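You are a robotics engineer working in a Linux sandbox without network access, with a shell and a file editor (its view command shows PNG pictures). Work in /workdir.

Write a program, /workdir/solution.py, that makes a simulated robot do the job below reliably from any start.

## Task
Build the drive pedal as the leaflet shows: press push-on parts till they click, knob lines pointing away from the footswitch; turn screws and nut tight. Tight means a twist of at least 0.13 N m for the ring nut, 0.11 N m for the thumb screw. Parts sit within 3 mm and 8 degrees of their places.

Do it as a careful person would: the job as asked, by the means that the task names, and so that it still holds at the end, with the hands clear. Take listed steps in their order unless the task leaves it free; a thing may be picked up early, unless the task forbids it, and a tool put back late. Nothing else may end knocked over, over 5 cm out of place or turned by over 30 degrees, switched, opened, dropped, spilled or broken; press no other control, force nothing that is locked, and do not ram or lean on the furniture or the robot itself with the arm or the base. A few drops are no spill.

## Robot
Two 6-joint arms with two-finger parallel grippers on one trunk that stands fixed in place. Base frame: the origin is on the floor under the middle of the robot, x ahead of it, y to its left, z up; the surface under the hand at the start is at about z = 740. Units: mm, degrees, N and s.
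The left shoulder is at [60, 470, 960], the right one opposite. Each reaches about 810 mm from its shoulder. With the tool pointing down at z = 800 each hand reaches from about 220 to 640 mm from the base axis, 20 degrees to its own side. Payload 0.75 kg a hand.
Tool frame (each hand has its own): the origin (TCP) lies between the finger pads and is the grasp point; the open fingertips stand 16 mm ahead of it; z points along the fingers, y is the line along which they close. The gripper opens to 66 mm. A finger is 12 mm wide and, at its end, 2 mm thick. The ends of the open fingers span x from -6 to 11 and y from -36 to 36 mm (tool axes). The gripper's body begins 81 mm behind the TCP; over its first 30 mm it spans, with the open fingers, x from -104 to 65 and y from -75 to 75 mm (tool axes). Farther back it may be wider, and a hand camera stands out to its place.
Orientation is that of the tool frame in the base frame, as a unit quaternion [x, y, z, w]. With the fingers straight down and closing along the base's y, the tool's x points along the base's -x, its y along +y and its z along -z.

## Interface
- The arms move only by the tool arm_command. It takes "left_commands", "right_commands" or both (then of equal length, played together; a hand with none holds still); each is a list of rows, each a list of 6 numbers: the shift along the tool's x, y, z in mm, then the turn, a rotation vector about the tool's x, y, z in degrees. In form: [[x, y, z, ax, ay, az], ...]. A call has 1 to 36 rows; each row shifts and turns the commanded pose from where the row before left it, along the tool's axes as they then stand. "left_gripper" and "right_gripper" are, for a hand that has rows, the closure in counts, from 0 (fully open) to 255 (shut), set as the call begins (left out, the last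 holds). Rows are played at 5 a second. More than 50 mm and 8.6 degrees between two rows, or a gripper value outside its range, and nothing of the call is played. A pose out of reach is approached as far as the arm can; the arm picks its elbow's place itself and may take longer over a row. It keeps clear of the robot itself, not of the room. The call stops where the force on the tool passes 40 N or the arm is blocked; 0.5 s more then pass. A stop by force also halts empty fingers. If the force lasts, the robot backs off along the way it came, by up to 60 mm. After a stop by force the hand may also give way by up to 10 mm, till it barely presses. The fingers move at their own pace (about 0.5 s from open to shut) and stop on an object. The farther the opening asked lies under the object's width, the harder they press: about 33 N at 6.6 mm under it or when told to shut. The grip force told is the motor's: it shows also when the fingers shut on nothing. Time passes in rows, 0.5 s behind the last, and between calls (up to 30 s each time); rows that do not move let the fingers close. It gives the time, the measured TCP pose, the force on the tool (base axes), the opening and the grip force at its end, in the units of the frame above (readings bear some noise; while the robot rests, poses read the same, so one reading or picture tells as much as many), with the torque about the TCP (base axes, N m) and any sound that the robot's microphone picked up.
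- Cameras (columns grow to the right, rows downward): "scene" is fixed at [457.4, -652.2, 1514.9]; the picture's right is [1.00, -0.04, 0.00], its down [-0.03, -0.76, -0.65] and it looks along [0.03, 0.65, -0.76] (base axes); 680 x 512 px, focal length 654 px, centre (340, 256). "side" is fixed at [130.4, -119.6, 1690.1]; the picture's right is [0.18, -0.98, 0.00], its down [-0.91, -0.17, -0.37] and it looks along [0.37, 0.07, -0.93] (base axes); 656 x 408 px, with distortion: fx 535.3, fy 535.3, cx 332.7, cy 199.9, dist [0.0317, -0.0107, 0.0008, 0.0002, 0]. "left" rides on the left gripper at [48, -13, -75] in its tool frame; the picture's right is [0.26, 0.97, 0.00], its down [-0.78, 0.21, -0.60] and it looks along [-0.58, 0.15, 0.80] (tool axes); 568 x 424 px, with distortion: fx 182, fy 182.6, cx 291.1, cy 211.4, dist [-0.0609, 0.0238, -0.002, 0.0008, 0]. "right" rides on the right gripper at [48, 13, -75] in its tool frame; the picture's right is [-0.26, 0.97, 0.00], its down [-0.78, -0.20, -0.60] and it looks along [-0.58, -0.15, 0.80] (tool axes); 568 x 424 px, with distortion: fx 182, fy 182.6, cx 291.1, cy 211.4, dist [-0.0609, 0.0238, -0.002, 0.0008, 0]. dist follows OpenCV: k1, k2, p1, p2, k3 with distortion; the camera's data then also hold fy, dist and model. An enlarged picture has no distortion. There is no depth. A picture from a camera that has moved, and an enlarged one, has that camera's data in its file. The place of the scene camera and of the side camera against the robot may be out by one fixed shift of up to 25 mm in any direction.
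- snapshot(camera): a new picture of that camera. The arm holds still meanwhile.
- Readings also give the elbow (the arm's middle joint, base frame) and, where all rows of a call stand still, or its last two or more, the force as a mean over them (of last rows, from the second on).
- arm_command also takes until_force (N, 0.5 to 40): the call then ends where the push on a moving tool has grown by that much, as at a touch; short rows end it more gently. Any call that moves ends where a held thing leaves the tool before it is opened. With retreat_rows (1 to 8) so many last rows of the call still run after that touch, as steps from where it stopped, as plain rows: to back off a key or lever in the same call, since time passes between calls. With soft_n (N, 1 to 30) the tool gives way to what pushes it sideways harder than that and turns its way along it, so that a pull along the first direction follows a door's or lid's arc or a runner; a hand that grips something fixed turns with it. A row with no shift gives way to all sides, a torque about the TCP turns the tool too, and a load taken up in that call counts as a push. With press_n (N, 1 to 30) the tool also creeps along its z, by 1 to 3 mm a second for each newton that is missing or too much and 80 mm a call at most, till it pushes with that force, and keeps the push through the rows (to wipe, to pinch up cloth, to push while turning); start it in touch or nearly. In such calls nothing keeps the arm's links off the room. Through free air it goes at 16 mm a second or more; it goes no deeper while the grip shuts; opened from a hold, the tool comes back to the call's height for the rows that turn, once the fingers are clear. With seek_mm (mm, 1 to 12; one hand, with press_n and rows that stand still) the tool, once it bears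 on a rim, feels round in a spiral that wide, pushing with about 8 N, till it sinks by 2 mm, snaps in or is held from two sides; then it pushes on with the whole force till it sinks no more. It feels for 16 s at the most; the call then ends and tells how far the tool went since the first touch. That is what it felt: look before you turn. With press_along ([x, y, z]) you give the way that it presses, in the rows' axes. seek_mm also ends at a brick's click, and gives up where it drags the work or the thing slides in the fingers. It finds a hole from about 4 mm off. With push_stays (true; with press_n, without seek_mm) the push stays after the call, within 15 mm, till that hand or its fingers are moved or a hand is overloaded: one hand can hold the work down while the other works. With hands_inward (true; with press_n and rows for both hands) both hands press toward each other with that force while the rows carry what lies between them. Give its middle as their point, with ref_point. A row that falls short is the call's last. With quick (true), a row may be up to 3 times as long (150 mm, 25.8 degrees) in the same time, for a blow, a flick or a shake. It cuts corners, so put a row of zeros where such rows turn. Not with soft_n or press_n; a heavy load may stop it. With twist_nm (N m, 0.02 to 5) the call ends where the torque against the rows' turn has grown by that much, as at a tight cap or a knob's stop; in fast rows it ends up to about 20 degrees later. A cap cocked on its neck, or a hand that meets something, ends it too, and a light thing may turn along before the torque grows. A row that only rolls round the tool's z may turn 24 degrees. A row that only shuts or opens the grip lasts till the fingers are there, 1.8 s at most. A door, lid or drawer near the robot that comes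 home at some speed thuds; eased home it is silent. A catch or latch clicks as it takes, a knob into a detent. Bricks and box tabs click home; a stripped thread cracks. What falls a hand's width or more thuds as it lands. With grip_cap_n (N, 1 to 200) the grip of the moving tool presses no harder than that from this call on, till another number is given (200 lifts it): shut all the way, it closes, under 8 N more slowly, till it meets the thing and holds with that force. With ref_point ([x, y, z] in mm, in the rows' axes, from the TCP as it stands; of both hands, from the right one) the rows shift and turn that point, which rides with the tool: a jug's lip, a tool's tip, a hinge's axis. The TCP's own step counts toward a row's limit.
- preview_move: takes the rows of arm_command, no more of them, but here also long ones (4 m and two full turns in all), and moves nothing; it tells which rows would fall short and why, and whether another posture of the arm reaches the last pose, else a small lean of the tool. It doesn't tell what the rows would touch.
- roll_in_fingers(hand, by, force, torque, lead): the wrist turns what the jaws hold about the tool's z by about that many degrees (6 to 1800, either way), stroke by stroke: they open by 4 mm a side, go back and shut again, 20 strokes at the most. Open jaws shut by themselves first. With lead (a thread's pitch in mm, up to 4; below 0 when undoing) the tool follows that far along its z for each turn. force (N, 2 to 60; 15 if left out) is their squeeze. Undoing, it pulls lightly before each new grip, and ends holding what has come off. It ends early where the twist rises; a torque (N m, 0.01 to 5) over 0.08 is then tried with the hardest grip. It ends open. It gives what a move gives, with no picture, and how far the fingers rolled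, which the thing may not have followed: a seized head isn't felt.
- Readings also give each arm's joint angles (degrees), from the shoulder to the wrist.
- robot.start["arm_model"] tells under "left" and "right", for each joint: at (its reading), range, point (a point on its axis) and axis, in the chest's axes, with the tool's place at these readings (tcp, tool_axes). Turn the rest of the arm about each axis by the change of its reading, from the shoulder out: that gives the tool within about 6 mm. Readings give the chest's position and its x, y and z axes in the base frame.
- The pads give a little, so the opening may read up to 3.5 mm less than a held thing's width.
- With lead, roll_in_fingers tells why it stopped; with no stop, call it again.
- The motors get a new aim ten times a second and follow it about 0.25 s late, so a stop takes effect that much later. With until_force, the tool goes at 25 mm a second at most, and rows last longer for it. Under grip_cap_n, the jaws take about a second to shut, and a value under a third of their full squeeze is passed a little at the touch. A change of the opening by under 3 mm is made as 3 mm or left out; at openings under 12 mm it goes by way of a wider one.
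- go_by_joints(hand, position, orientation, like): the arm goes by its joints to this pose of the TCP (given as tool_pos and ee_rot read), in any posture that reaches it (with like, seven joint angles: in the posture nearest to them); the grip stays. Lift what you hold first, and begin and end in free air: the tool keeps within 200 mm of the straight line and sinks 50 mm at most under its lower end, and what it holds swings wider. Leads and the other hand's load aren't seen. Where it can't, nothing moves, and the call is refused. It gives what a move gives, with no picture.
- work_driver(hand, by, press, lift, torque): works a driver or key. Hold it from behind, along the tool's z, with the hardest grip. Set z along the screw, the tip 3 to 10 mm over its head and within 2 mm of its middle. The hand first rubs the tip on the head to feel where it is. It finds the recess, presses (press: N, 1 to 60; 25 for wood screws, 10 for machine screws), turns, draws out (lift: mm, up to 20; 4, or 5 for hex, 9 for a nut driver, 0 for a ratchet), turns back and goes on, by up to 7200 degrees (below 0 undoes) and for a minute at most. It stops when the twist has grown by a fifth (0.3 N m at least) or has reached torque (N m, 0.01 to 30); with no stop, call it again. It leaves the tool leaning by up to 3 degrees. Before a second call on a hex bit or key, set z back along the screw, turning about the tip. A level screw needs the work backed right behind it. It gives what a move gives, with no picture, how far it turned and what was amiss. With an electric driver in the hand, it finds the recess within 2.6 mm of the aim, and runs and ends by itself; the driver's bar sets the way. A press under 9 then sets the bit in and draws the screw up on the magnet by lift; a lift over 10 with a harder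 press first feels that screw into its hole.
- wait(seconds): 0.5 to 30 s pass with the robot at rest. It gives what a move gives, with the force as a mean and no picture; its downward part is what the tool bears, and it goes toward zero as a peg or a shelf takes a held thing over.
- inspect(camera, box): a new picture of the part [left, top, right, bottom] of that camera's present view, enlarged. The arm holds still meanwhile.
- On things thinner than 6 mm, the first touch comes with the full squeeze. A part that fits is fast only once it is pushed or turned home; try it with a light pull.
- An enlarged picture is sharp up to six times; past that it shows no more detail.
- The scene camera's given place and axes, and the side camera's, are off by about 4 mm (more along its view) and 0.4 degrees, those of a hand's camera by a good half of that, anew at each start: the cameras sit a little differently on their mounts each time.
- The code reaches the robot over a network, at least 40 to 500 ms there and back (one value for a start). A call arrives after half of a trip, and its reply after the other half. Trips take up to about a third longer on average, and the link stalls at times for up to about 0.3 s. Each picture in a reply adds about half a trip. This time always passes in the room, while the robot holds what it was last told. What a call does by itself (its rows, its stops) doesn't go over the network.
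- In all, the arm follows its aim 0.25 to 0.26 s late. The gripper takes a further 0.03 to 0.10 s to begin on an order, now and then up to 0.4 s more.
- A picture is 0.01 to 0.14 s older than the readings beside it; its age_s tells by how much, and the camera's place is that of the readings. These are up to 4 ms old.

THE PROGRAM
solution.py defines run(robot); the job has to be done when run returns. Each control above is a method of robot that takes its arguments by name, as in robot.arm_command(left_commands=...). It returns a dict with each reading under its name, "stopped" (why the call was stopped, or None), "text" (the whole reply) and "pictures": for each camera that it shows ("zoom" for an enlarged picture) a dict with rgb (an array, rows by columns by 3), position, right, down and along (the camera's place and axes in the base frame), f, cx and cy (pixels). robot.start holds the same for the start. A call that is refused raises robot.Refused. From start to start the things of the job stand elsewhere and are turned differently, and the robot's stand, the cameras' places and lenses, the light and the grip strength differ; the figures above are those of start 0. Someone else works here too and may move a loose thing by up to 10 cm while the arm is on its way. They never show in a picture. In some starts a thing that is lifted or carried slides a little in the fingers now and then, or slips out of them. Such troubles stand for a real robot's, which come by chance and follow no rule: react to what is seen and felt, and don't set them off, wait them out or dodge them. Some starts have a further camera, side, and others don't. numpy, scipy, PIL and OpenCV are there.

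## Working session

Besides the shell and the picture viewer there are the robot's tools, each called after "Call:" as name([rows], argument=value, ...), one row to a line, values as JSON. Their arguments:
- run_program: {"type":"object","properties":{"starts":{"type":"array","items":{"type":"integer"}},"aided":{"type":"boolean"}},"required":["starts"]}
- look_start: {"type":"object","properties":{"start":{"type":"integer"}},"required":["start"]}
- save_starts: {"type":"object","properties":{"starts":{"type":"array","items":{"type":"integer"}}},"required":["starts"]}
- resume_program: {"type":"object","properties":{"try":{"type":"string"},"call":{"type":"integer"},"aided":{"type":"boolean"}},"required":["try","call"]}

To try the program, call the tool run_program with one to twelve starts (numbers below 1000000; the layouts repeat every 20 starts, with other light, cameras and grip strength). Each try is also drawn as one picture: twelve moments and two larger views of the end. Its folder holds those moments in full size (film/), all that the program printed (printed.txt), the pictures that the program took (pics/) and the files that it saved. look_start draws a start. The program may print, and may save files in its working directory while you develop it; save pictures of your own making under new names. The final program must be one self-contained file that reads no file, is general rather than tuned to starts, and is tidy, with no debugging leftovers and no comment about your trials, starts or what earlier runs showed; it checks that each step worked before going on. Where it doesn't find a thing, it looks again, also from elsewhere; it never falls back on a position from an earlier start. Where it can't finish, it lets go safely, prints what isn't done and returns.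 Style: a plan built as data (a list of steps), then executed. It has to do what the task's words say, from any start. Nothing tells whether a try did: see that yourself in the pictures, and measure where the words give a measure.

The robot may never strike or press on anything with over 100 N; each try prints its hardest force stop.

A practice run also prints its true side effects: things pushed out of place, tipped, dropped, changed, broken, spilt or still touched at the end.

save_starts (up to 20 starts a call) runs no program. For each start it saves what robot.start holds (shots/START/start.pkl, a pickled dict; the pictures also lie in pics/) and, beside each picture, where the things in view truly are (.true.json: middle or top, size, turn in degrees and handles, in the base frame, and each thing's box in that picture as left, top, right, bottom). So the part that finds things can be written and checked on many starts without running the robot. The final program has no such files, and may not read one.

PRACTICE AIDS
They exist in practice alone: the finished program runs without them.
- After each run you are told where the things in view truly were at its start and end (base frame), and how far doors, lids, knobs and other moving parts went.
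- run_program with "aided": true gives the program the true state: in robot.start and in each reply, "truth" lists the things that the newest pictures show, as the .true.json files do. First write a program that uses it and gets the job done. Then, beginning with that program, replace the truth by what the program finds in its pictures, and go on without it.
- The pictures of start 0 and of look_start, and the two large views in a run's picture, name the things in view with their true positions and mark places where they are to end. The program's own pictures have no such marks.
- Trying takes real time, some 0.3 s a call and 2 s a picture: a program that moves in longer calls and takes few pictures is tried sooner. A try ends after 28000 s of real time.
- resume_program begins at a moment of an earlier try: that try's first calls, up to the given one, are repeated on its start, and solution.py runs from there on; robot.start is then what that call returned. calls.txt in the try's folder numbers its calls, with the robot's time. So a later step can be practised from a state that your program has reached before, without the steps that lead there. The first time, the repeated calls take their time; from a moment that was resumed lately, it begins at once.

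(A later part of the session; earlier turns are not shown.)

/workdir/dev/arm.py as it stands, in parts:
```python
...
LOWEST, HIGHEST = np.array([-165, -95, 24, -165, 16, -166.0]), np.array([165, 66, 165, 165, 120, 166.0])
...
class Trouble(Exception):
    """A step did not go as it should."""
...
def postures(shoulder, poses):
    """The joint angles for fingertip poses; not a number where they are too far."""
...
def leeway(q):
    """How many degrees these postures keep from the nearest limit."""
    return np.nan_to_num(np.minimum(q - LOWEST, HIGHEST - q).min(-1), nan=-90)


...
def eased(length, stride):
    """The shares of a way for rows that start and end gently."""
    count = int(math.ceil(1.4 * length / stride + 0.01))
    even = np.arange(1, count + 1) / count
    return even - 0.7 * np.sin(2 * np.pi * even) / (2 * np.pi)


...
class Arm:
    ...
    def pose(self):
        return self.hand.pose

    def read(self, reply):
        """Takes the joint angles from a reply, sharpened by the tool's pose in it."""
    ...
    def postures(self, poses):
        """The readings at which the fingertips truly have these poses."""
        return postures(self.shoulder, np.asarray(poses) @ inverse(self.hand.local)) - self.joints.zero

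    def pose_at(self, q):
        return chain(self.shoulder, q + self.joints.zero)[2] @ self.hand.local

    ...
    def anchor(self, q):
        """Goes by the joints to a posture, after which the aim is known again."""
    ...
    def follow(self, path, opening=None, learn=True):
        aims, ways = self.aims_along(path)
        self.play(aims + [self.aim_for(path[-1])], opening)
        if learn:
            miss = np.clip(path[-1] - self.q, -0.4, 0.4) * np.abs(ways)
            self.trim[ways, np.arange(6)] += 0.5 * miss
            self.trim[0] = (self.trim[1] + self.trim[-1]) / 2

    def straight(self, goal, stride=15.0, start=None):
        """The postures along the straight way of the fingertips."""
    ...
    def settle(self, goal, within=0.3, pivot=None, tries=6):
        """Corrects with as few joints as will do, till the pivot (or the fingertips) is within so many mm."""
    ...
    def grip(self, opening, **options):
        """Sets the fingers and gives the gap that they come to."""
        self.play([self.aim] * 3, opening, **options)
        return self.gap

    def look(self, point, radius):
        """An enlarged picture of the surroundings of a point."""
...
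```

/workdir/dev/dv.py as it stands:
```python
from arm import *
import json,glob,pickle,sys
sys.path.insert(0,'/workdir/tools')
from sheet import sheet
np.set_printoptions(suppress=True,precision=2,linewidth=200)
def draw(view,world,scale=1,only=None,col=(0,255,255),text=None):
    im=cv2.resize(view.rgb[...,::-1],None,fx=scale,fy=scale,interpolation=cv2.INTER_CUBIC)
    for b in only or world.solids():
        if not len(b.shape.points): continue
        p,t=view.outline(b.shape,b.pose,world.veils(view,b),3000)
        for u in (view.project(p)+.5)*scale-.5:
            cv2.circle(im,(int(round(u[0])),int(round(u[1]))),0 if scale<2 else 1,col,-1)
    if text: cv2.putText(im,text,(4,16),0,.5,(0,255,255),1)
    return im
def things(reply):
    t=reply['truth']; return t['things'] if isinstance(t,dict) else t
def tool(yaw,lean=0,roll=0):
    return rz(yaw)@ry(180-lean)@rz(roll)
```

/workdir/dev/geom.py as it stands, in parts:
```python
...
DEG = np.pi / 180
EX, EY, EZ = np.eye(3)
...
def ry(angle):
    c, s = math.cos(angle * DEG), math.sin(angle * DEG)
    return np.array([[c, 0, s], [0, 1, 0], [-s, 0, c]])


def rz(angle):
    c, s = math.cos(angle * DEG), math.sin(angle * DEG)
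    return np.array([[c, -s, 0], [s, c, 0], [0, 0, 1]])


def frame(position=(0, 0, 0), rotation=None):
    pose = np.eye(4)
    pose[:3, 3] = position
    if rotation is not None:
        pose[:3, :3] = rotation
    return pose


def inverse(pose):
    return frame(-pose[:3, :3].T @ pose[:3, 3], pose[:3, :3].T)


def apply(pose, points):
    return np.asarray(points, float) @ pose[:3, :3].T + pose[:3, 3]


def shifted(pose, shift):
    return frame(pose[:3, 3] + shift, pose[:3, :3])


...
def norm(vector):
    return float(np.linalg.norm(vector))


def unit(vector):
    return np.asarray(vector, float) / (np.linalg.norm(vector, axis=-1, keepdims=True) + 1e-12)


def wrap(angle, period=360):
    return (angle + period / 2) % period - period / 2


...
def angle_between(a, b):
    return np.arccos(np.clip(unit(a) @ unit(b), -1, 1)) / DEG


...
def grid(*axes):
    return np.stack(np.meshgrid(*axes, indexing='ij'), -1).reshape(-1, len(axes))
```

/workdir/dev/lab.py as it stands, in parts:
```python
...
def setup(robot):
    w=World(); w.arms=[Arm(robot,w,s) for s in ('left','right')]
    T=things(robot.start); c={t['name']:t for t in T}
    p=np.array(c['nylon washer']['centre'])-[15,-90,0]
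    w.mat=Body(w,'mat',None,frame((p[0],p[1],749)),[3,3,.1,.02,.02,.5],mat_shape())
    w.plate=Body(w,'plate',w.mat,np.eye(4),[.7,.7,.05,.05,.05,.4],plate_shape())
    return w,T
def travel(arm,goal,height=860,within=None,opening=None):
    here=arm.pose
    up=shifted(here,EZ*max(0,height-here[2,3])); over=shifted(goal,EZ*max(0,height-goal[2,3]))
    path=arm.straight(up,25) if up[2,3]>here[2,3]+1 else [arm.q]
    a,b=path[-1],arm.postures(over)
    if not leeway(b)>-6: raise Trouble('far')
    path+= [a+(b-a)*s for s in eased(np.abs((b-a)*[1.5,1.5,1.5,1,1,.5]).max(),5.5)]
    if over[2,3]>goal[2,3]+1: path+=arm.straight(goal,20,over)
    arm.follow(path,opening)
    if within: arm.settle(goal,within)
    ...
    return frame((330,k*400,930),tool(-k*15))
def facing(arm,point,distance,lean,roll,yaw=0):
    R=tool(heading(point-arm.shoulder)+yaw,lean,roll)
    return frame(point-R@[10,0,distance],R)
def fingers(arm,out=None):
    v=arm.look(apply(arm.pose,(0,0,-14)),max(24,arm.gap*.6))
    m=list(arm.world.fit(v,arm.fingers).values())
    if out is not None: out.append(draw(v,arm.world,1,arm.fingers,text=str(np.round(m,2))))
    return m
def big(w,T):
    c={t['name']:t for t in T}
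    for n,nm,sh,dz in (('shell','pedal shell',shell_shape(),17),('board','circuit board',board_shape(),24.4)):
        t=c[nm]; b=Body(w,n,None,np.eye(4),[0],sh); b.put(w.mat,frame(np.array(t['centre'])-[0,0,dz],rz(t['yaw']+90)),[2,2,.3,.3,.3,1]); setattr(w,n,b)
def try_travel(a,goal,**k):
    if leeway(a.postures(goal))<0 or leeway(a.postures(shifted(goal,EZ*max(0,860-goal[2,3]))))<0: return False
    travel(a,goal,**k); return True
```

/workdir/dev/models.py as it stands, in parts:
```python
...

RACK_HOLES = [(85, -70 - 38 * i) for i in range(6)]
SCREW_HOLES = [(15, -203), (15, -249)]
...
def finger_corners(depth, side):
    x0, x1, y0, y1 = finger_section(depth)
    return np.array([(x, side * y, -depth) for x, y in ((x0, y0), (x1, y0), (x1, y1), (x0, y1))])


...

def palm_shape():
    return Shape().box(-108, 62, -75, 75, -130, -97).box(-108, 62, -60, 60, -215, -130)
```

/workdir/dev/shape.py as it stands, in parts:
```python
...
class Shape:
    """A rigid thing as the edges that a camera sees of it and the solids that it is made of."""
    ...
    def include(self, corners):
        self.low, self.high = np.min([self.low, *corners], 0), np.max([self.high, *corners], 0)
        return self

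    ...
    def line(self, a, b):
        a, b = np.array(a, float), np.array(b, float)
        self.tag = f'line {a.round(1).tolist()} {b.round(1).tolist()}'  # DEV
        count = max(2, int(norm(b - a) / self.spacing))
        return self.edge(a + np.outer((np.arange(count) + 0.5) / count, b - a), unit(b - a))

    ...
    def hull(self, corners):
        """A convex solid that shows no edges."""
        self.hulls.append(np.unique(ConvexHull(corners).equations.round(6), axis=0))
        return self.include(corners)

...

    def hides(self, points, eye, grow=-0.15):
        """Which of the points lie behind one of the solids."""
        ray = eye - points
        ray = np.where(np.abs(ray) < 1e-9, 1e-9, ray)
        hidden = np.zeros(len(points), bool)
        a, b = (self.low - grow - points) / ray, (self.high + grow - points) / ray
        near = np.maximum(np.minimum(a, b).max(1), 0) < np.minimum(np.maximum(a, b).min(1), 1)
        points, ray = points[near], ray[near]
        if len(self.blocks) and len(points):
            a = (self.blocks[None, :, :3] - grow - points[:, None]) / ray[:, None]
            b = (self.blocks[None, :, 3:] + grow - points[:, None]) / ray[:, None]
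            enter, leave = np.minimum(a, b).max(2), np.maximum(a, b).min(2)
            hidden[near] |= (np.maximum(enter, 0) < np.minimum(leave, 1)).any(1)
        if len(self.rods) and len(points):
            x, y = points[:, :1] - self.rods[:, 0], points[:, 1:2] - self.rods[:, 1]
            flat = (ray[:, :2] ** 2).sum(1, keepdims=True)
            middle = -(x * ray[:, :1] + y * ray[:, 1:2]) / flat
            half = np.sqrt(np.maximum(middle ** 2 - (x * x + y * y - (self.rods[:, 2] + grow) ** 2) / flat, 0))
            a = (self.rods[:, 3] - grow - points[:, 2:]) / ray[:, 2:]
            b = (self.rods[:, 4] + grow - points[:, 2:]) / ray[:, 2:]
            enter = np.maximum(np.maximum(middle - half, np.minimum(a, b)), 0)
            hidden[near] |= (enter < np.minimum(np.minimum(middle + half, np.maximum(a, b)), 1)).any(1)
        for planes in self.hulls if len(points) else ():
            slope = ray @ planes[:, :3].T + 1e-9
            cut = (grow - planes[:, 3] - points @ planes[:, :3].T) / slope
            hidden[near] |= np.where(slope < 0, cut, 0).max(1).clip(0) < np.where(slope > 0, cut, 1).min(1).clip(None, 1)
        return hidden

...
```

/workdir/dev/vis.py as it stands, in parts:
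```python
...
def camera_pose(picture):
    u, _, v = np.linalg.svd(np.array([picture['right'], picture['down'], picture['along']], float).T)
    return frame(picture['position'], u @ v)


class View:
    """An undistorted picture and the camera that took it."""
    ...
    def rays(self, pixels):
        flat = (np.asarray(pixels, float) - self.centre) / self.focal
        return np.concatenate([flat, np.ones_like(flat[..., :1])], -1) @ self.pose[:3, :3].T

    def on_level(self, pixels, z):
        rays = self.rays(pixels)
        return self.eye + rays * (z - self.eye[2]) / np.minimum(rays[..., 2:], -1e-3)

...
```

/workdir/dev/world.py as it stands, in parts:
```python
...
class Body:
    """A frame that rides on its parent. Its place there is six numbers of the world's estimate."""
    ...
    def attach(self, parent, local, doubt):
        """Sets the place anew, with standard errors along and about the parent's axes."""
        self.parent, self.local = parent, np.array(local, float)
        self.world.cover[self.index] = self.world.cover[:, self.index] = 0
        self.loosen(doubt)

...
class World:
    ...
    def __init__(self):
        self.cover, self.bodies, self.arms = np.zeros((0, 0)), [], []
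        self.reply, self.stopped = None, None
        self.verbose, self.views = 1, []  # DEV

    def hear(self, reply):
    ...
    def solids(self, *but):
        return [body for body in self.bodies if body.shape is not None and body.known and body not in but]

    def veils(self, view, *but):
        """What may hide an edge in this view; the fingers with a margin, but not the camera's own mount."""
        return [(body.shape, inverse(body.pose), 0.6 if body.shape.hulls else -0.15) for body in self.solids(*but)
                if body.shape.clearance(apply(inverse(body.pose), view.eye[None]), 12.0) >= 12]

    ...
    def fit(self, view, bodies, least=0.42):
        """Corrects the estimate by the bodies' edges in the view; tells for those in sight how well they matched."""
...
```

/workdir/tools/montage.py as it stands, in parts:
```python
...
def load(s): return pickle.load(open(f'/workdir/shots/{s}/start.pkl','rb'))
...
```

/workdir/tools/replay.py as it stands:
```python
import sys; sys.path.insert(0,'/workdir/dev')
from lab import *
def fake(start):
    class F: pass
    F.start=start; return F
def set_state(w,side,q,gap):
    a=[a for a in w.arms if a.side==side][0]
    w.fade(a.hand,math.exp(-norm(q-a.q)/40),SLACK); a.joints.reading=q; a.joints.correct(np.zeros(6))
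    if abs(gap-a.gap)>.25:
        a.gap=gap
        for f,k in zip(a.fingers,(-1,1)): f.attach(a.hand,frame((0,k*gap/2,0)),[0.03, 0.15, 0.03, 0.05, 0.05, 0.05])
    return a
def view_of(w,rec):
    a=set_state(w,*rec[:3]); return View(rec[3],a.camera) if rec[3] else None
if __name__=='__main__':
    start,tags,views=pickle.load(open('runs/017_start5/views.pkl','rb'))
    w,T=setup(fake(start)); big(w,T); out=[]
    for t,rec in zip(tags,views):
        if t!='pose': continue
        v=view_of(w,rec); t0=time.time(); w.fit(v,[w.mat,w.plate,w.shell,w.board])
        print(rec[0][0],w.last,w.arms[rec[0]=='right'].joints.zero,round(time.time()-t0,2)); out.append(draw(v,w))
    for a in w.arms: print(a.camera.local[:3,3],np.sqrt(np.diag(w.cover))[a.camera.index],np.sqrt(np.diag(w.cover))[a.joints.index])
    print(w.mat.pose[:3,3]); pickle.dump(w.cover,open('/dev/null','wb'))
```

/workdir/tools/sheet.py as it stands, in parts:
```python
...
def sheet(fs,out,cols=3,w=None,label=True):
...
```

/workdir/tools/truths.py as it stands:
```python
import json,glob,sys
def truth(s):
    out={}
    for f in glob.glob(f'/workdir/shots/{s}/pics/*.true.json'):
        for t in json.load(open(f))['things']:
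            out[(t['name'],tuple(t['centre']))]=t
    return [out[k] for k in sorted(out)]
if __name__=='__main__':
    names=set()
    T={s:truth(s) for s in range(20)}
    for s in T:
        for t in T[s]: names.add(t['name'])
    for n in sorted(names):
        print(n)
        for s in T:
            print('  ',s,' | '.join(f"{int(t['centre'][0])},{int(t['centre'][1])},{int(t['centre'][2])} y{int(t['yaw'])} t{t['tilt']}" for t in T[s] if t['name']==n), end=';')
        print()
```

View /workdir/view/s.png

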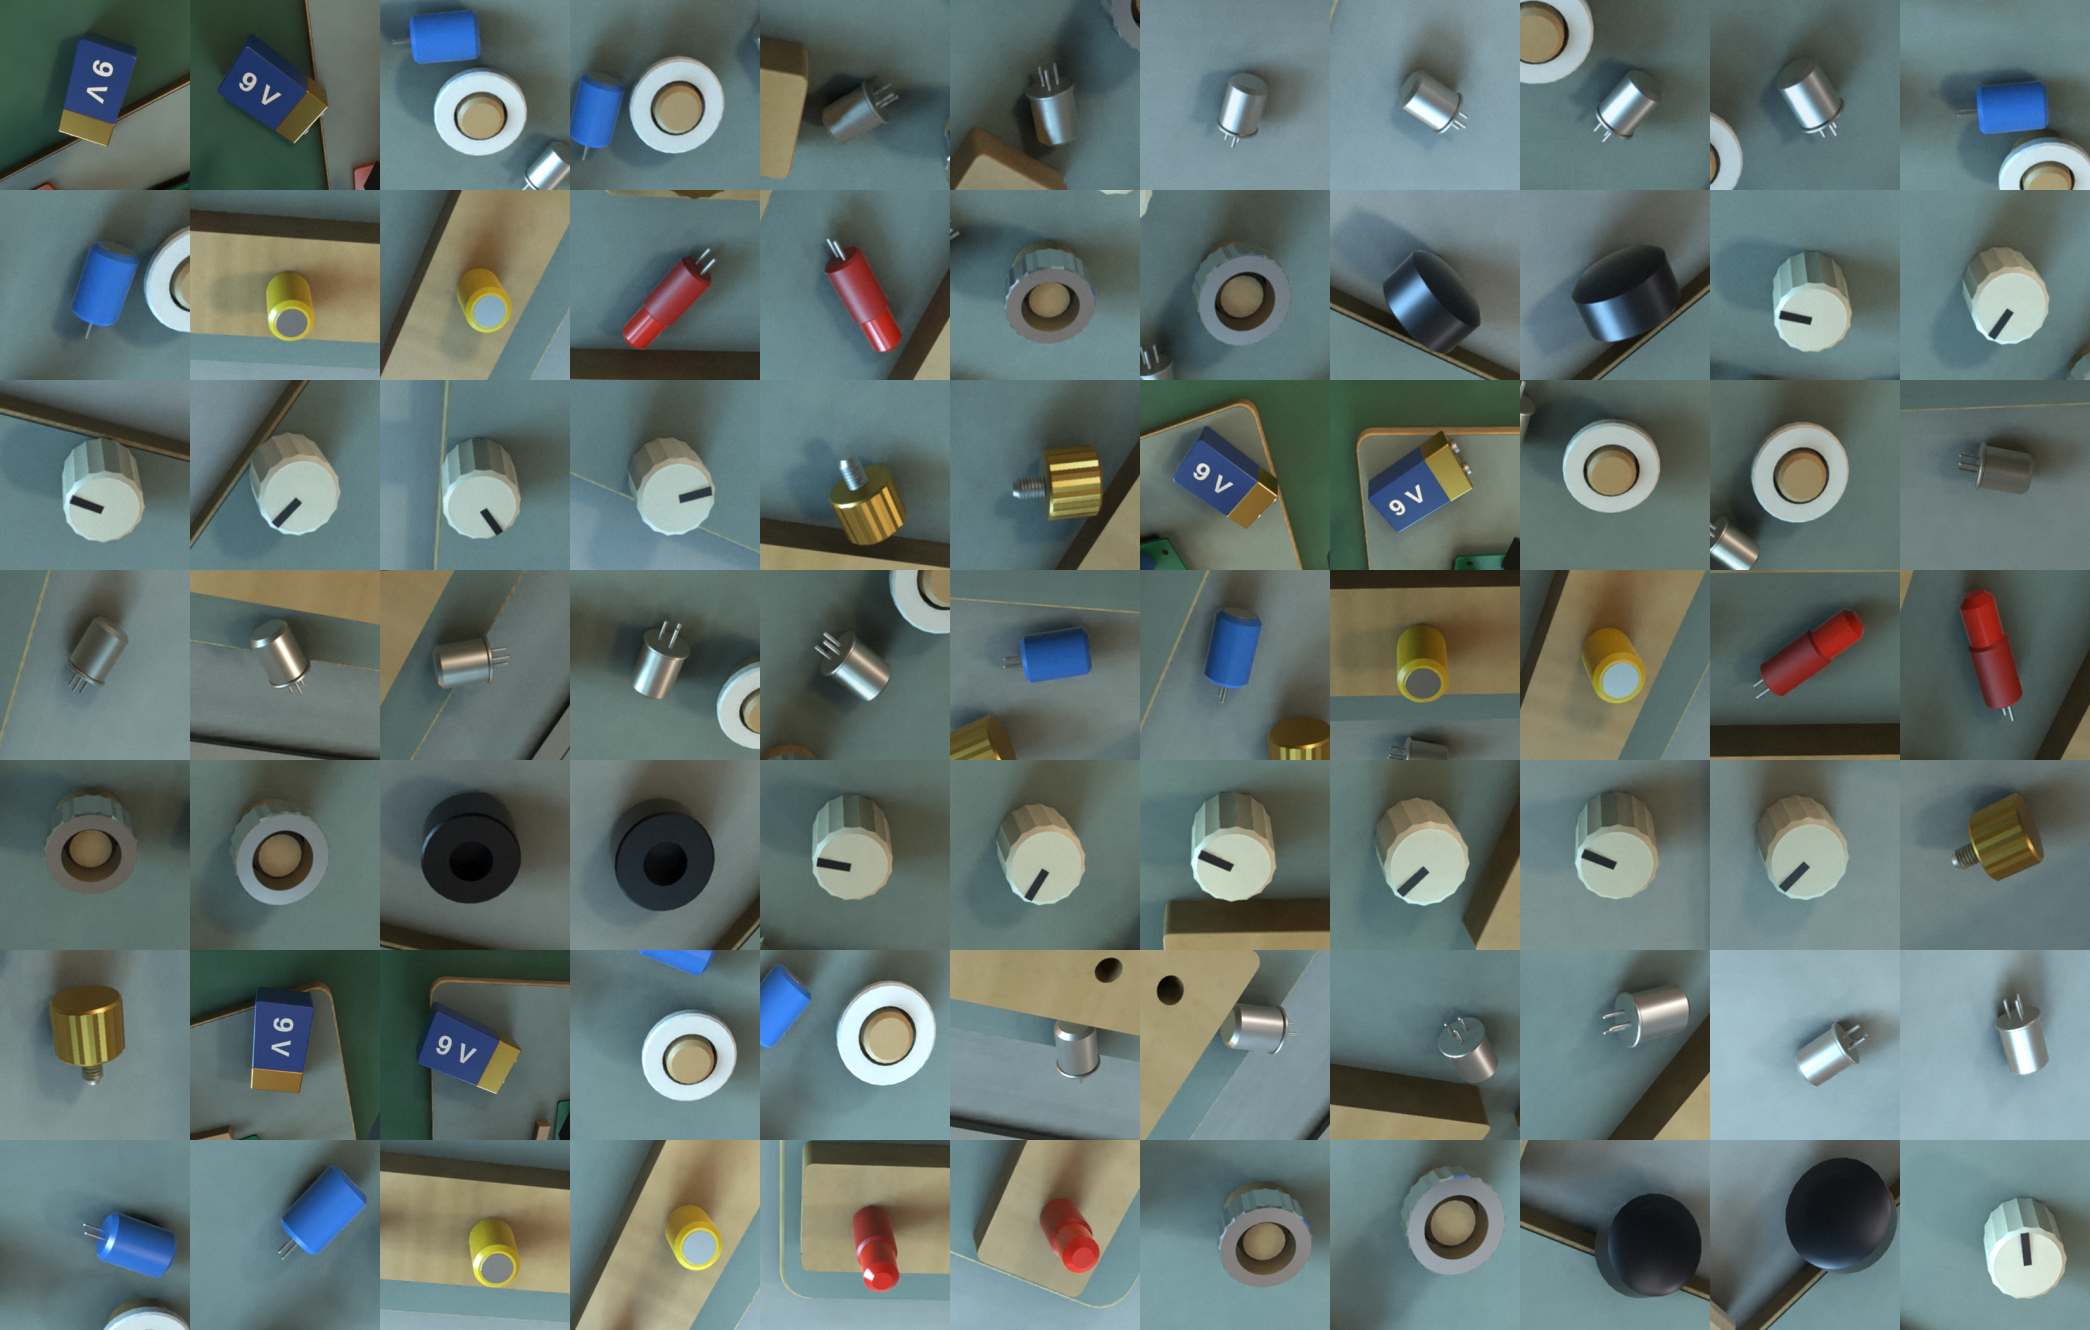

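```bash
cd /workdir && cat > /tmp/a.py <<'E'
import sys; sys.path.insert(0,'/workdir/tools')
from replay import *
from truths import truth
def leaflet(a=690,lean=20,H=310,y0=-210,y1=220):
    s=Shape(5); top=np.array([a+H*math.sin(lean*DEG),0,740+H*math.cos(lean*DEG)]); bot=np.array([a,0,740.])
    c=[bot+[0,y0,0],top+[0,y0,0],top+[0,y1,0],bot+[0,y1,0]]
    for i in range(4): s.line(c[i],c[(i+1)%4])
    return s.include(c)
out=[]
for s in (0,7,6,15,2,12):
    st=pickle.load(open(f'shots/{s}/start.pkl','rb')); st['truth']=truth(s)
    w,T=setup(fake(st)); big(w,T); w.mat.attach(None,w.mat.local,[.3,.01]); p=dict(st['pictures']['scene'])
    if 'dist' in p:
        K=np.array([[p['f'],0,p['cx']],[0,p['fy'],p['cy']],[0,0,1]]); p['rgb']=cv2.undistort(p['rgb'],K,np.array(p['dist']))
    cam=Body(w,'scene',None,camera_pose(p),[14,.4]); v=View(p,cam); w.fit(v,[w.mat,w.plate,w.shell]); print(s,w.last,cam.pose[:3,3]-p['position'])
    lf=Body(w,'leaf',None,np.eye(4),[0],leaflet())
    out.append(draw(v,w,1,col=(0,0,255)))
    if s==0: print(v.on_level([(449,152),(488,348),(620,350)],740))
sheet(out,'view/s.png',3)
E
python /tmp/a.py
```

```text
0 mat:0.70/10.6 plate:0.76/10.7 shell:0.89/11.4 chi 3 [-7.12 -6.18 -4.1 ]
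[[ 689.66  222.79  740.  ]
 [ 681.82 -184.7   740.  ]
 [ 863.4  -194.94  740.  ]]
7 mat:0.81/19.3 plate:0.64/19.4 shell:0.83/20.7 chi 7 [-11.56  -3.25  -8.78]
6 mat:0.75/17.4 plate:0.70/17.5 shell:0.87/17.2 chi 5 [ -0.14   6.09 -13.57]
15 mat:0.79/18.9 plate:0.73/19.0 shell:0.86/19.6 chi 4 [ -5.38  -7.31 -13.38]
2 mat:0.83/14.2 plate:0.62/15.0 shell:0.82/15.9 chi 6 [ -3.85   7.2  -15.45]
12 mat:0.79/16.5 plate:0.63/16.9 shell:0.88/17.1 chi 5 [  6.18   2.88 -13.14]
```

View /workdir/view/s.png

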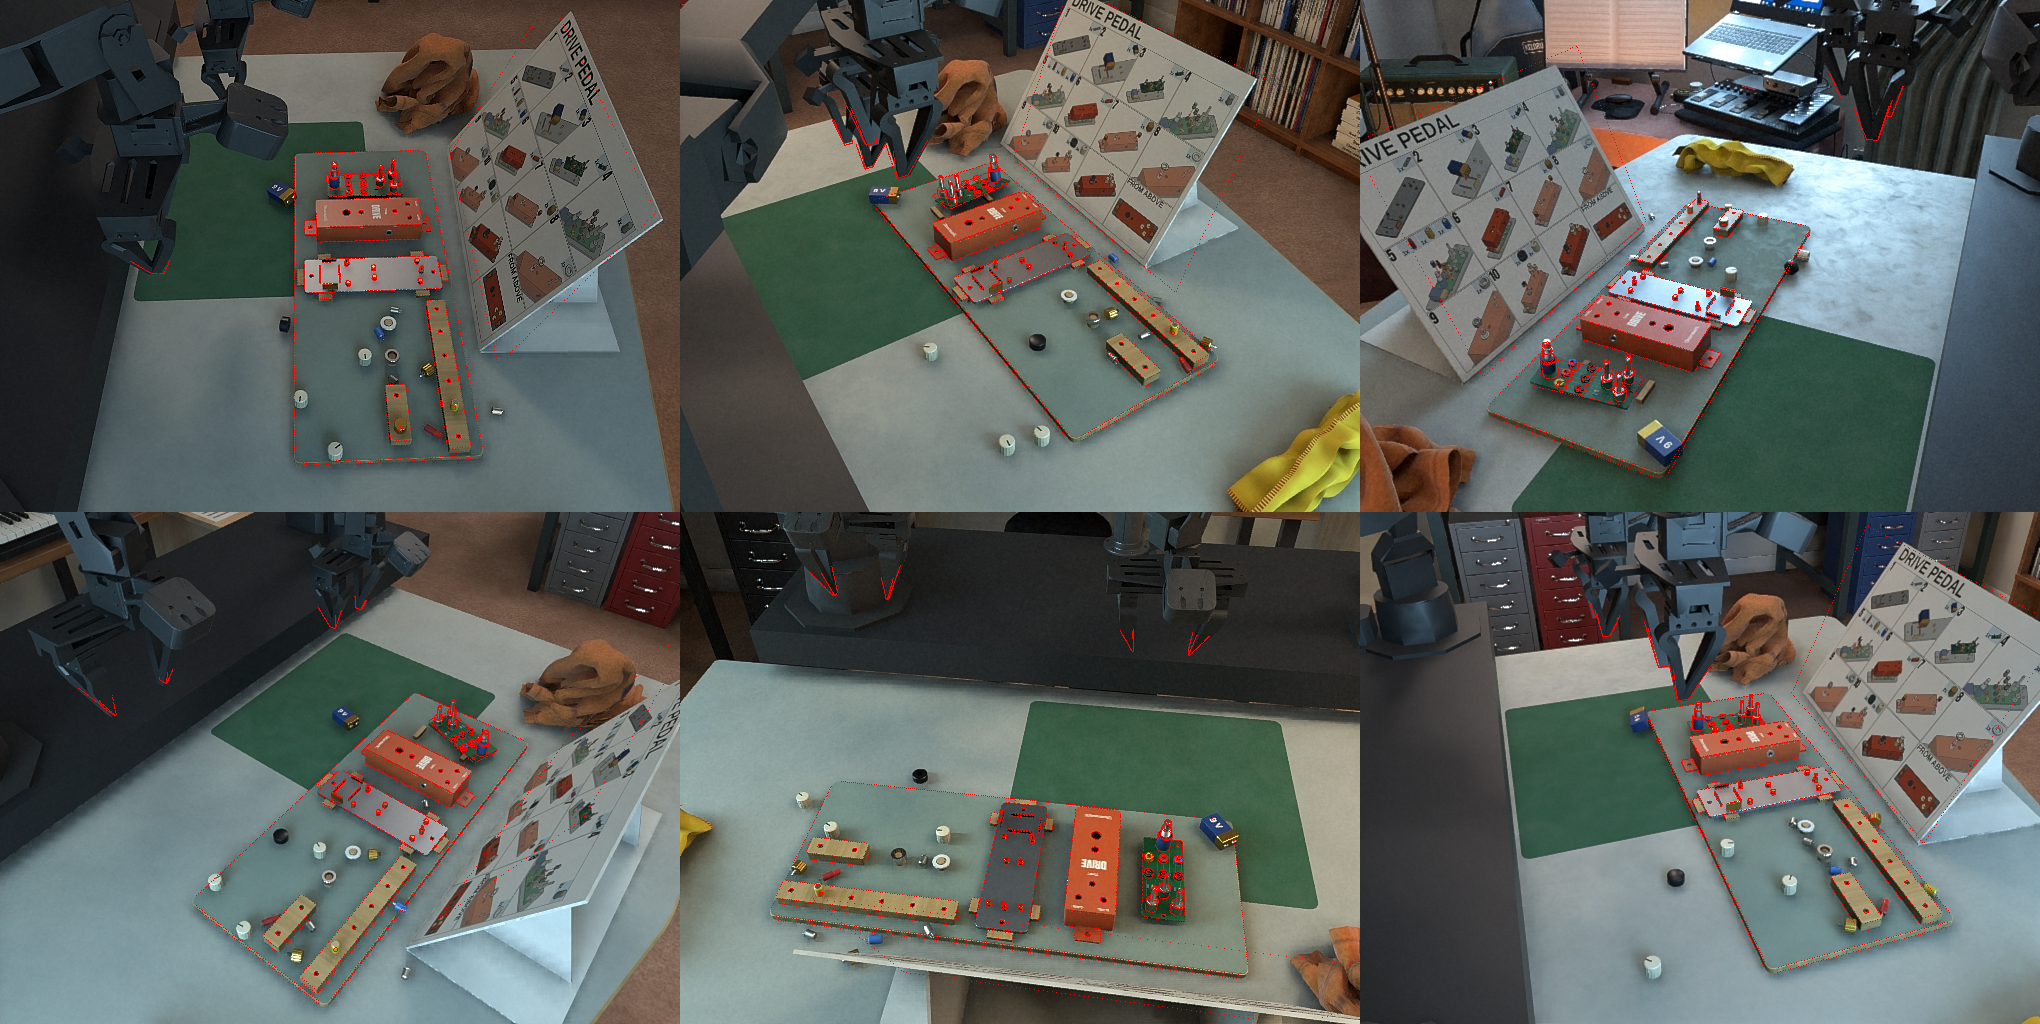

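```bash
cd /workdir && cat >> /tmp/a.py <<'E'
C={0:[(449,152),(488,348),(571,12),(663,217)],7:[(1001-680,143),(1148-680,265),None,(1257-680,79)],6:[(1463-1360,384),(1645-1360,220),None,(1559-1360,67)],12:[(1803-1360,690-512),(1921-1360,843-512),(1901-1360,543-512),None],15:[None,(407,948-512),None,(559,903-512)]}
for s,c in C.items():
    st=pickle.load(open(f'shots/{s}/start.pkl','rb')); st['truth']=truth(s)
    w,T=setup(fake(st)); big(w,T); w.mat.attach(None,w.mat.local,[.3,.01]); p=dict(st['pictures']['scene'])
    if 'dist' in p:
        K=np.array([[p['f'],0,p['cx']],[0,p['fy'],p['cy']],[0,0,1]]); p['rgb']=cv2.undistort(p['rgb'],K,np.array(p['dist']))
    cam=Body(w,'scene',None,camera_pose(p),[14,.4]); v=View(p,cam); w.fit(v,[w.mat,w.plate,w.shell])
    B=[v.on_level(np.array([x]),741)[0] if x else None for x in c[:2]]; e=unit(B[0]-B[1]) if c[0] else EY
    print(s,B,norm(B[0]-B[1]) if c[0] else '')
    for b,x in zip(B,c[2:]):
        if x: r=v.rays(np.array(x)); P=v.eye+r*((b-v.eye)@e)/(r@e); print('   ',P-b,norm(P-b),angle_between(P-b,EZ))
E
python /tmp/a.py | tail -12
```

```text
12 mat:0.79/16.5 plate:0.63/16.9 shell:0.88/17.1 chi 5 [  6.18   2.88 -13.14]
0 [array([689.35, 221.65, 741.  ]), array([ 681.52, -185.31,  741.  ])] 407.03504463635284
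    [143.61  -2.76 267.13] 303.29859038283774 28.2666599086905
    [142.44  -2.74 259.35] 295.89957997400904 28.780667153784794
7 [array([700.2 , 279.04, 741.  ]), array([ 696.54, -144.55,  741.  ])] 423.60126114940107
    [148.5   -1.28 259.25] 298.77046887334467 29.80536932125756
6 [array([702.44, 241.21, 741.  ]), array([ 691.66, -210.15,  741.  ])] 451.4823034454881
    [145.4   -3.47 251.19] 290.2578175938491 30.071331843422495
12 [array([715.2 , 222.09, 741.  ]), array([ 686.64, -209.36,  741.  ])] 432.38659087190314
    [147.29  -9.75 258.5 ] 297.67576073274165 29.727804145626575
15 [None, array([ 679.96, -267.7 ,  741.  ])] 
    [131.91   0.   241.96] 275.5783954424901 28.598449122584846
```

```bash
cd /workdir && stat -c '%y %n' runs/017_start5/solution.py runs/017_start5/views.pkl && python - <<'E'
s=open('dev/models.py').read()
i=s.index('def palm_shape')
s=s[:i]+'''def palm_shape():
    s = Shape().box(-45, 40, -75, 75, -130, -96).box(-108, -45, -36, 36, -150, -96).box(40, 62, -45, 45, -130, -96)
    return s.box(-60, 50, -50, 50, -215, -130)


def room_shape():
    """The table, and the robot's own trunk."""
    return Shape().box(130, 950, -660, 540, TABLE - 40, TABLE).box(-100, 185, -700, 700, TABLE, 833)


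def leaflet_shape():
    s, top = Shape(5.0), np.array([149, 0, 258])
    s.line((0, -212, 0), (0, 212, 0)).line(top - 212 * EY, top + 212 * EY)
    for y in (-212, 212):
        s.line(y * EY, top + y * EY)
    return s.hull([corner + y * EY for corner in (0 * top, top, 180 * EX) for y in (-212, 212)])
'''
s=s.replace("RACK_HOLES =","TABLE, MAT_TOP = 740.0, 749.0\nRACK_HOLES =")
open('dev/models.py','w').write(s)
s=open('dev/shape.py').read()
s=s.replace('''    def hides(self''','''    def skin(self, spacing, grow=0.0):
        """Points all over the boxes and cylinders."""
        points = []
        for box in self.blocks:
            low, high = box[:3] - grow, box[3:] + grow
            inside = grid(*[np.linspace(a, b, int((b - a) / spacing) + 2) for a, b in zip(low, high)])
            points.append(inside[((inside == low) | (inside == high)).any(1)])
        for x, y, radius, low, high in self.rods:
            z, angle = grid(np.linspace(low, high, int((high - low) / spacing) + 2), np.arange(0, 6.28, spacing / radius)).T
            points.append(np.c_[x + (radius + grow) * np.cos(angle), y + (radius + grow) * np.sin(angle), z])
        return np.vstack(points)

    def top_at(self, x, y):
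        """The height of the highest box or cylinder over that place."""
        boxes = self.blocks[(self.blocks[:, :2] < (x, y)).all(1) & (self.blocks[:, 3:5] > (x, y)).all(1), 5]
        rods = self.rods[np.hypot(self.rods[:, 0] - x, self.rods[:, 1] - y) < self.rods[:, 2], 4]
        return max([*boxes, *rods], default=-np.inf)

    def hides(self''')
open('dev/shape.py','w').write(s)
s=open('dev/world.py').read()
s=s.replace("for body in self.solids(*but)\n                if body","for body in self.solids(self.room, *but)\n                if body")
s=s.replace("        self.reply, self.stopped = None, None\n","        self.reply, self.stopped = None, None\n        self.room = Body(self, 'room', None, np.eye(4), [0], room_shape())\n")
open('dev/world.py','w').write(s)
E
cat > dev/motion.py <<'E'
from arm import *  # DEV


# ---------------------------------------------------------------- moving among the things

CRUISE = 840.0
SIGHT = unit((-0.17, 0, 1))
STANCES = np.array([rz(way) @ ry(180 - lean) @ rz(roll + way) for lean in (0, 15, 30, 45, 60)
                    for way in range(0, 360, 30 if lean else 360) for roll in range(0, 360, 30)])
PACE = np.array([1.6, 1.6, 1.4, 0.9, 1, 0.7])


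@functools.cache
def finger_skin():
    points = []
    for depth in np.r_[np.arange(0, 24, 1.5), np.arange(24, 97, 4)]:
        corners = finger_corners(min(depth, 68), 1) + 0.02 * depth * np.array([(-1, 0, 0), (1, 0, 0), (1, 1, 0), (-1, 1, 0)])
        corners[:, 2] = -depth
        for a, b in zip(corners, np.roll(corners, 1, 0)):
            points += list(np.linspace(a, b, int(norm(b - a) / (1.5 + depth / 15)) + 1, endpoint=False))
    return np.array(points)


@functools.cache
def skin_of(shape, spacing, grow=0.0):
    return shape.skin(spacing, grow)


def hand_skin(arm, gap, loaded=True):
    """Points on the fingers, the palm and what the hand holds, in the hand's frame."""
    finger = finger_skin() + EY * gap / 2
    points = [finger, finger * (1, -1, 1), skin_of(arm.hand.shape, 11, 4)]
    if loaded and arm.held:
        points.append(apply(arm.held.local, skin_of(arm.held.shape, 3)))
    return np.vstack(points)


def clearance(world, points, but=(), limit=8.0):
    """How far these points keep from all that is known."""
    low, high = points.min(0), points.max(0)
    for body in world.solids(*but):
        if norm(np.maximum(np.maximum(low - body.middle, body.middle - high), 0)) < body.shape.reach + limit:
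            limit = body.shape.clearance(apply(inverse(body.pose), points), limit)
    return limit


def hand_clearance(arm, pose, gap, but=(), loaded=True, limit=8.0):
    own = (arm.hand, *arm.fingers, arm.held)
    return clearance(arm.world, apply(pose, hand_skin(arm, gap, loaded)), (*own, *but), limit)


def sweep(start, end):
    return [start + (end - start) * share for share in eased(np.abs((end - start) * PACE).max(), 8.0)]


def hoisted(arm, q, skin):
    """The posture with the hand raised as far as it must be to pass over the things."""
    pose = arm.pose_at(q)
    lack = CRUISE - apply(pose, skin)[:, 2].min()
    for inward in np.arange(0, 60, 3) if lack > 0 else ():
        raised = arm.postures(shifted(pose, lack * EZ + inward * unit((arm.shoulder - pose[:3, 3]) * (1, 1, 0))))
        if raised[2] > LOWEST[2] - 6:
            return q + wrap(raised - q)
    return q


def travel(arm, goal, opening=None, within=None):
    """Takes the hand to the goal: directly if the way is free, else up, across and down."""
    end = arm.postures(goal)
    if not leeway(end) > -4:
        raise Trouble('a place is out of reach')
    gap = max(arm.gap, opening or 0)
    path = sweep(arm.q, end)
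    probes = np.linspace(arm.q, end, int(np.abs((end - arm.q) * PACE).max() / 2) + 2)
    if any(hand_clearance(arm, arm.pose_at(q), gap, limit=13) < 12 for q in probes):
        skin = hand_skin(arm, gap)
        up, over = hoisted(arm, arm.q, skin), hoisted(arm, end, skin)
        path = arm.straight(arm.pose_at(up), 25) + [hoisted(arm, q, skin) for q in sweep(up, over)]
        path += arm.straight(goal, 18, arm.pose_at(over))
    arm.follow(path or [end], opening)
    if within:
        arm.settle(goal, within)


def rest_pose(arm):
    return frame(arm.shoulder * (1, 0.93, 0) + (270, 0, 900), ry(180))


def retire(arm):
    if norm(arm.pose[:3, 3] - rest_pose(arm)[:3, 3]) > 25:
        travel(arm, rest_pose(arm))


def effort(arm, q):
    """How unwelcome postures are: far from the present one, near a limit or near full stretch."""
    return (np.abs((q - arm.q) * PACE).max(-1) / 100 + np.maximum(10 - leeway(q), 0) / 5
            + np.maximum(45 - q[..., 2], 0) / 15)


def viewpoint(arm, point, distance, way=-EZ, unlike=(), but=(), size=6.0):
    """A hand pose whose camera sees the point freely, about along the given way and not along the unlike ones."""
    rays = STANCES @ SIGHT
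    marks = point + size * np.array([(0, 0, 0), (1, 0, 0), (-1, 0, 0), (0, 1, 0), (0, -1, 0)])
    others = arm.world.solids(arm.world.room, arm.hand, *arm.fingers, arm.held, *but)
    choices = []
    for stretch in (1, 1.25, 1.6):
        poses = np.tile(np.eye(4), (len(STANCES), 1, 1))
        poses[:, :3, :3] = STANCES
        poses[:, :3, 3] = point - stretch * distance * rays - STANCES @ arm.camera.local[:3, 3]
        q = arm.postures(poses)
        cost = effort(arm, q) + np.arccos((rays @ unit(way)).clip(-1, 1)) / DEG / 15 + 5 * (stretch - 1)
        for other in unlike:
            cost += np.maximum(35 - np.arccos((rays @ unit(other)).clip(-1, 1)) / DEG, 0) / 4
        choices += [(cost[k], poses[k]) for k in np.flatnonzero(leeway(q) > 2)]
    best = (np.inf, None)
    for cost, pose in sorted(choices, key=lambda choice: choice[0])[:150]:
        if cost < best[0] and hand_clearance(arm, pose, arm.gap, limit=17) >= 16:
            eye, hidden = apply(pose, arm.camera.local[:3, 3]), np.zeros(len(marks), bool)
            for body in others:
                back = inverse(body.pose)
                hidden |= body.shape.hides(apply(back, marks), apply(back, eye))
            if cost + 6 * hidden.mean() < best[0]:
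                best = cost + 6 * hidden.mean(), pose
    return best


def behold(arms, point, distance, radius, **wishes):
    """Brings the handiest camera to the point and takes a picture."""
    choices = [(*viewpoint(arm, point, distance, **wishes), arm) for arm in arms]
    _, pose, arm = min(choices, key=lambda choice: choice[0] + (norm(choice[2].pose[:3, 3] - rest_pose(choice[2])[:3, 3]) < 25))
    if pose is None:
        raise Trouble('a place cannot be looked at')
    make_room(arm)
    travel(arm, pose)
    return arm.look(point, radius)


def make_room(arm):
    for other in arm.world.arms:
        if other is not arm:
            retire(other)
E
sed -i 's/self.gap, self.aim, self.trim, self.sounds = -1.0, None, np.zeros((3, 6)), .*/self.gap, self.aim, self.trim, self.held = -1.0, None, np.zeros((3, 6)), None/' dev/arm.py
sed -i 's/^from arm import \*$/from motion import */' dev/dv.py
python - <<'E'
s=open('/workdir/dev/lab.py').read()
a=s.index('def travel'); b=s.index('def facing')
s=s[:a]+s[b:]
s=s[:s.index('def try_travel')]
open('/workdir/dev/lab.py','w').write(s)
E
cat > solution.py <<'E'
import sys; sys.path.insert(0,'/workdir/dev')
from lab import *
def run(robot):
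    w,T=setup(robot); L,R=w.arms; tags=[]; T=list(T)
    w.leaflet=Body(w,'leaflet',None,frame((680,0,740)),[10,40,.5,.1,.5,2],leaflet_shape())
    for a in w.arms: a.anchor(a.postures(rest_pose(a)))
    p=robot.start['pictures']['scene']; H,W=p['rgb'].shape[:2]
    r=robot.inspect(camera='scene',box=[W*.05,H*.05,W*.95,H*.95]); scene=r['pictures']['zoom']
    if len(things(r))>len(T): T=things(r)
    big(w,T)
    for a in w.arms:
        a.grip(30); print(fingers(a),w.last); tags.append('finger'); a.grip(66)
    for a,k in ((L,1),(R,-1)):
        for y,d,rad,way in ((40,300,260,(.5,-.3*k,-1)),(110,220,170,(-.1,-.4*k,-1)),(130,180,140,(.6,.2*k,-1))):
            v=behold([a],apply(w.mat.pose,(0,k*y,0)),d,rad,way=way); tags.append('cal')
            w.fit(v,[w.mat,w.plate,w.shell,w.board]); print(w.last)
    v=behold([R],np.array([700,-170,780.]),260,200,way=(1,.5,-1)); tags.append('leaf'); w.fit(v,[w.mat,w.plate]); w.fit(v,[w.leaflet]); print(w.last,w.leaflet.pose[:3,3])
    for arms,pts in (([R],grid((330,450,570,690),(-400,-280,-160,-40))),([L],grid((350,470,640),(80,200)))):
        for x,y in pts:
            v=behold(arms,np.array([x,y,750.]),200,85); tags.append('survey'); w.fit(v,[w.mat,w.plate,w.shell,w.board])
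    for t in T:
        if t['name'] in('pedal shell','circuit board'): continue
        P=np.array(t['centre'],float); un=[]
        for i in range(2):
            v=behold(w.arms if P[1]>-50 else [R],P,125,36 if 'batt' in t['name'] else 25,unlike=un); un.append(P-v.eye); tags.append(t)
    pickle.dump((robot.start,T,scene,tags,w.views),open('views.pkl','wb'))
E
```

```text
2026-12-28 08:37:32.048019570 +0000 runs/017_start5/solution.py
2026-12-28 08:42:50.648271226 +0000 runs/017_start5/views.pkl
```

Call:
run_program(starts=[3], aided=true)

```text
start 3: the program ran to its end; ended at 269 s after 127 calls; force stops 0; side effects: none; picture: runs/018_start3/film.png
truly, at the start (base frame, mm): block battery middle [406.0, 165.0, 754.0], turned 84.0 degrees; circuit board middle [562.0, 150.0, 780.0], turned -134.0 degrees; pedal shell middle [530.0, 40.0, 766.0], turned -90.0 degrees; nylon washer middle [545.0, -150.0, 758.0], turned -90.0 degrees; transistor middle [571.0, -133.0, 753.0], turned 179.0 degrees; transistor middle [709.0, -262.0, 745.0], turned -79.0 degrees; transistor middle [654.0, -181.0, 744.0], turned -3.0 degrees; blue capacitor middle [667.0, -126.0, 745.0], turned 16.0 degrees; yellow capacitor middle [668.0, -304.0, 745.0], turned 84.0 degrees; red lamp middle [615.0, -320.0, 770.0], turned -90.0 degrees; ring nut middle [545.0, -205.0, 761.0], turned -90.0 degrees; footswitch cap middle [388.0, -210.0, 746.0], turned 154.0 degrees; pointer knob middle [335.0, -124.0, 748.0], turned -157.0 degrees; pointer knob middle [434.0, -256.0, 757.0], turned 156.0 degrees; pointer knob middle [341.0, -336.0, 748.0], turned -168.0 degrees; thumb screw middle [521.0, -247.0, 757.0], turned 167.0 degrees
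truly, at the end (base frame, mm): block battery middle [401.0, 164.0, 753.0], turned 73.0 degrees; circuit board middle [562.0, 150.0, 780.0], turned -134.0 degrees; pedal shell middle [530.0, 40.0, 766.0], turned -90.0 degrees; nylon washer middle [545.0, -150.0, 758.0], turned -90.0 degrees; transistor middle [571.0, -133.0, 753.0], turned 179.0 degrees; transistor middle [709.0, -262.0, 745.0], turned -79.0 degrees; transistor middle [654.0, -181.0, 744.0], turned -3.0 degrees; blue capacitor middle [667.0, -126.0, 745.0], turned 16.0 degrees; yellow capacitor middle [668.0, -304.0, 745.0], turned 84.0 degrees; red lamp middle [615.0, -320.0, 770.0], turned -90.0 degrees; ring nut middle [545.0, -205.0, 761.0], turned -90.0 degrees; footswitch cap middle [388.0, -210.0, 746.0], turned 154.0 degrees; pointer knob middle [335.0, -124.0, 748.0], turned -157.0 degrees; pointer knob middle [434.0, -256.0, 757.0], turned 156.0 degrees; pointer knob middle [341.0, -336.0, 748.0], turned -168.0 degrees; thumb screw middle [521.0, -247.0, 757.0], turned 167.0 degrees
[np.float64(0.9203116433413823), np.float64(0.8459164575007367)] left finger:0.92/2.5 left finger:0.85/2.4 chi 5
[np.float64(0.8379997730593428), np.float64(0.9541775204403388)] right finger:0.84/1.3 right finger:0.95/1.3 chi 5
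mat:0.75/4.3 plate:0.67/4.6 shell:0.73/2.3 board:0.53/7.3 chi 21
mat:0.70/1.5 plate:0.72/1.3 shell:0.82/0.9 board:0.53/2.1 chi 73
mat:0.62/1.4 shell:0.84/1.4 board:0.62/1.0 chi 49
mat:0.78/1.9 plate:0.70/7.8 shell:0.90/12.4 board:0.55/17.1 chi 23
mat:0.76/1.1 plate:0.76/1.0 shell:0.91/0.7 chi 6
mat:0.84/4.2 plate:0.78/3.9 chi 11
/workdir/dev/shape.py:154: RuntimeWarning: divide by zero encountered in divide
  cut = (grow - planes[:, 3] - points @ planes[:, :3].T) / slope
leaflet:0.79/77.1 chi 36 [691.92  79.96 741.38]
```

```bash
cd /workdir && sed -i 's/slope = ray @ planes\[:, :3\].T + 1e-9/slope = ray @ planes[:, :3].T + 1.7e-11/' dev/shape.py && stat -c '%y %n' runs/018_start3/solution.py runs/018_start3/views.pkl && cat > /tmp/a.py <<'E'
import sys; sys.path.insert(0,'/workdir/tools')
from replay import *
start,T,scene,tags,views=pickle.load(open('runs/018_start3/views.pkl','rb'))
sheet([v[3]['rgb'][...,::-1] for t,v in zip(tags,views) if t in('cal','leaf','survey') or (isinstance(t,dict) and 'batt' in t['name'])],'view/s.png',7,290)
E
python /tmp/a.py
```

```text
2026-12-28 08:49:07.000479849 +0000 runs/018_start3/solution.py
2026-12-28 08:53:05.060243634 +0000 runs/018_start3/views.pkl
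```

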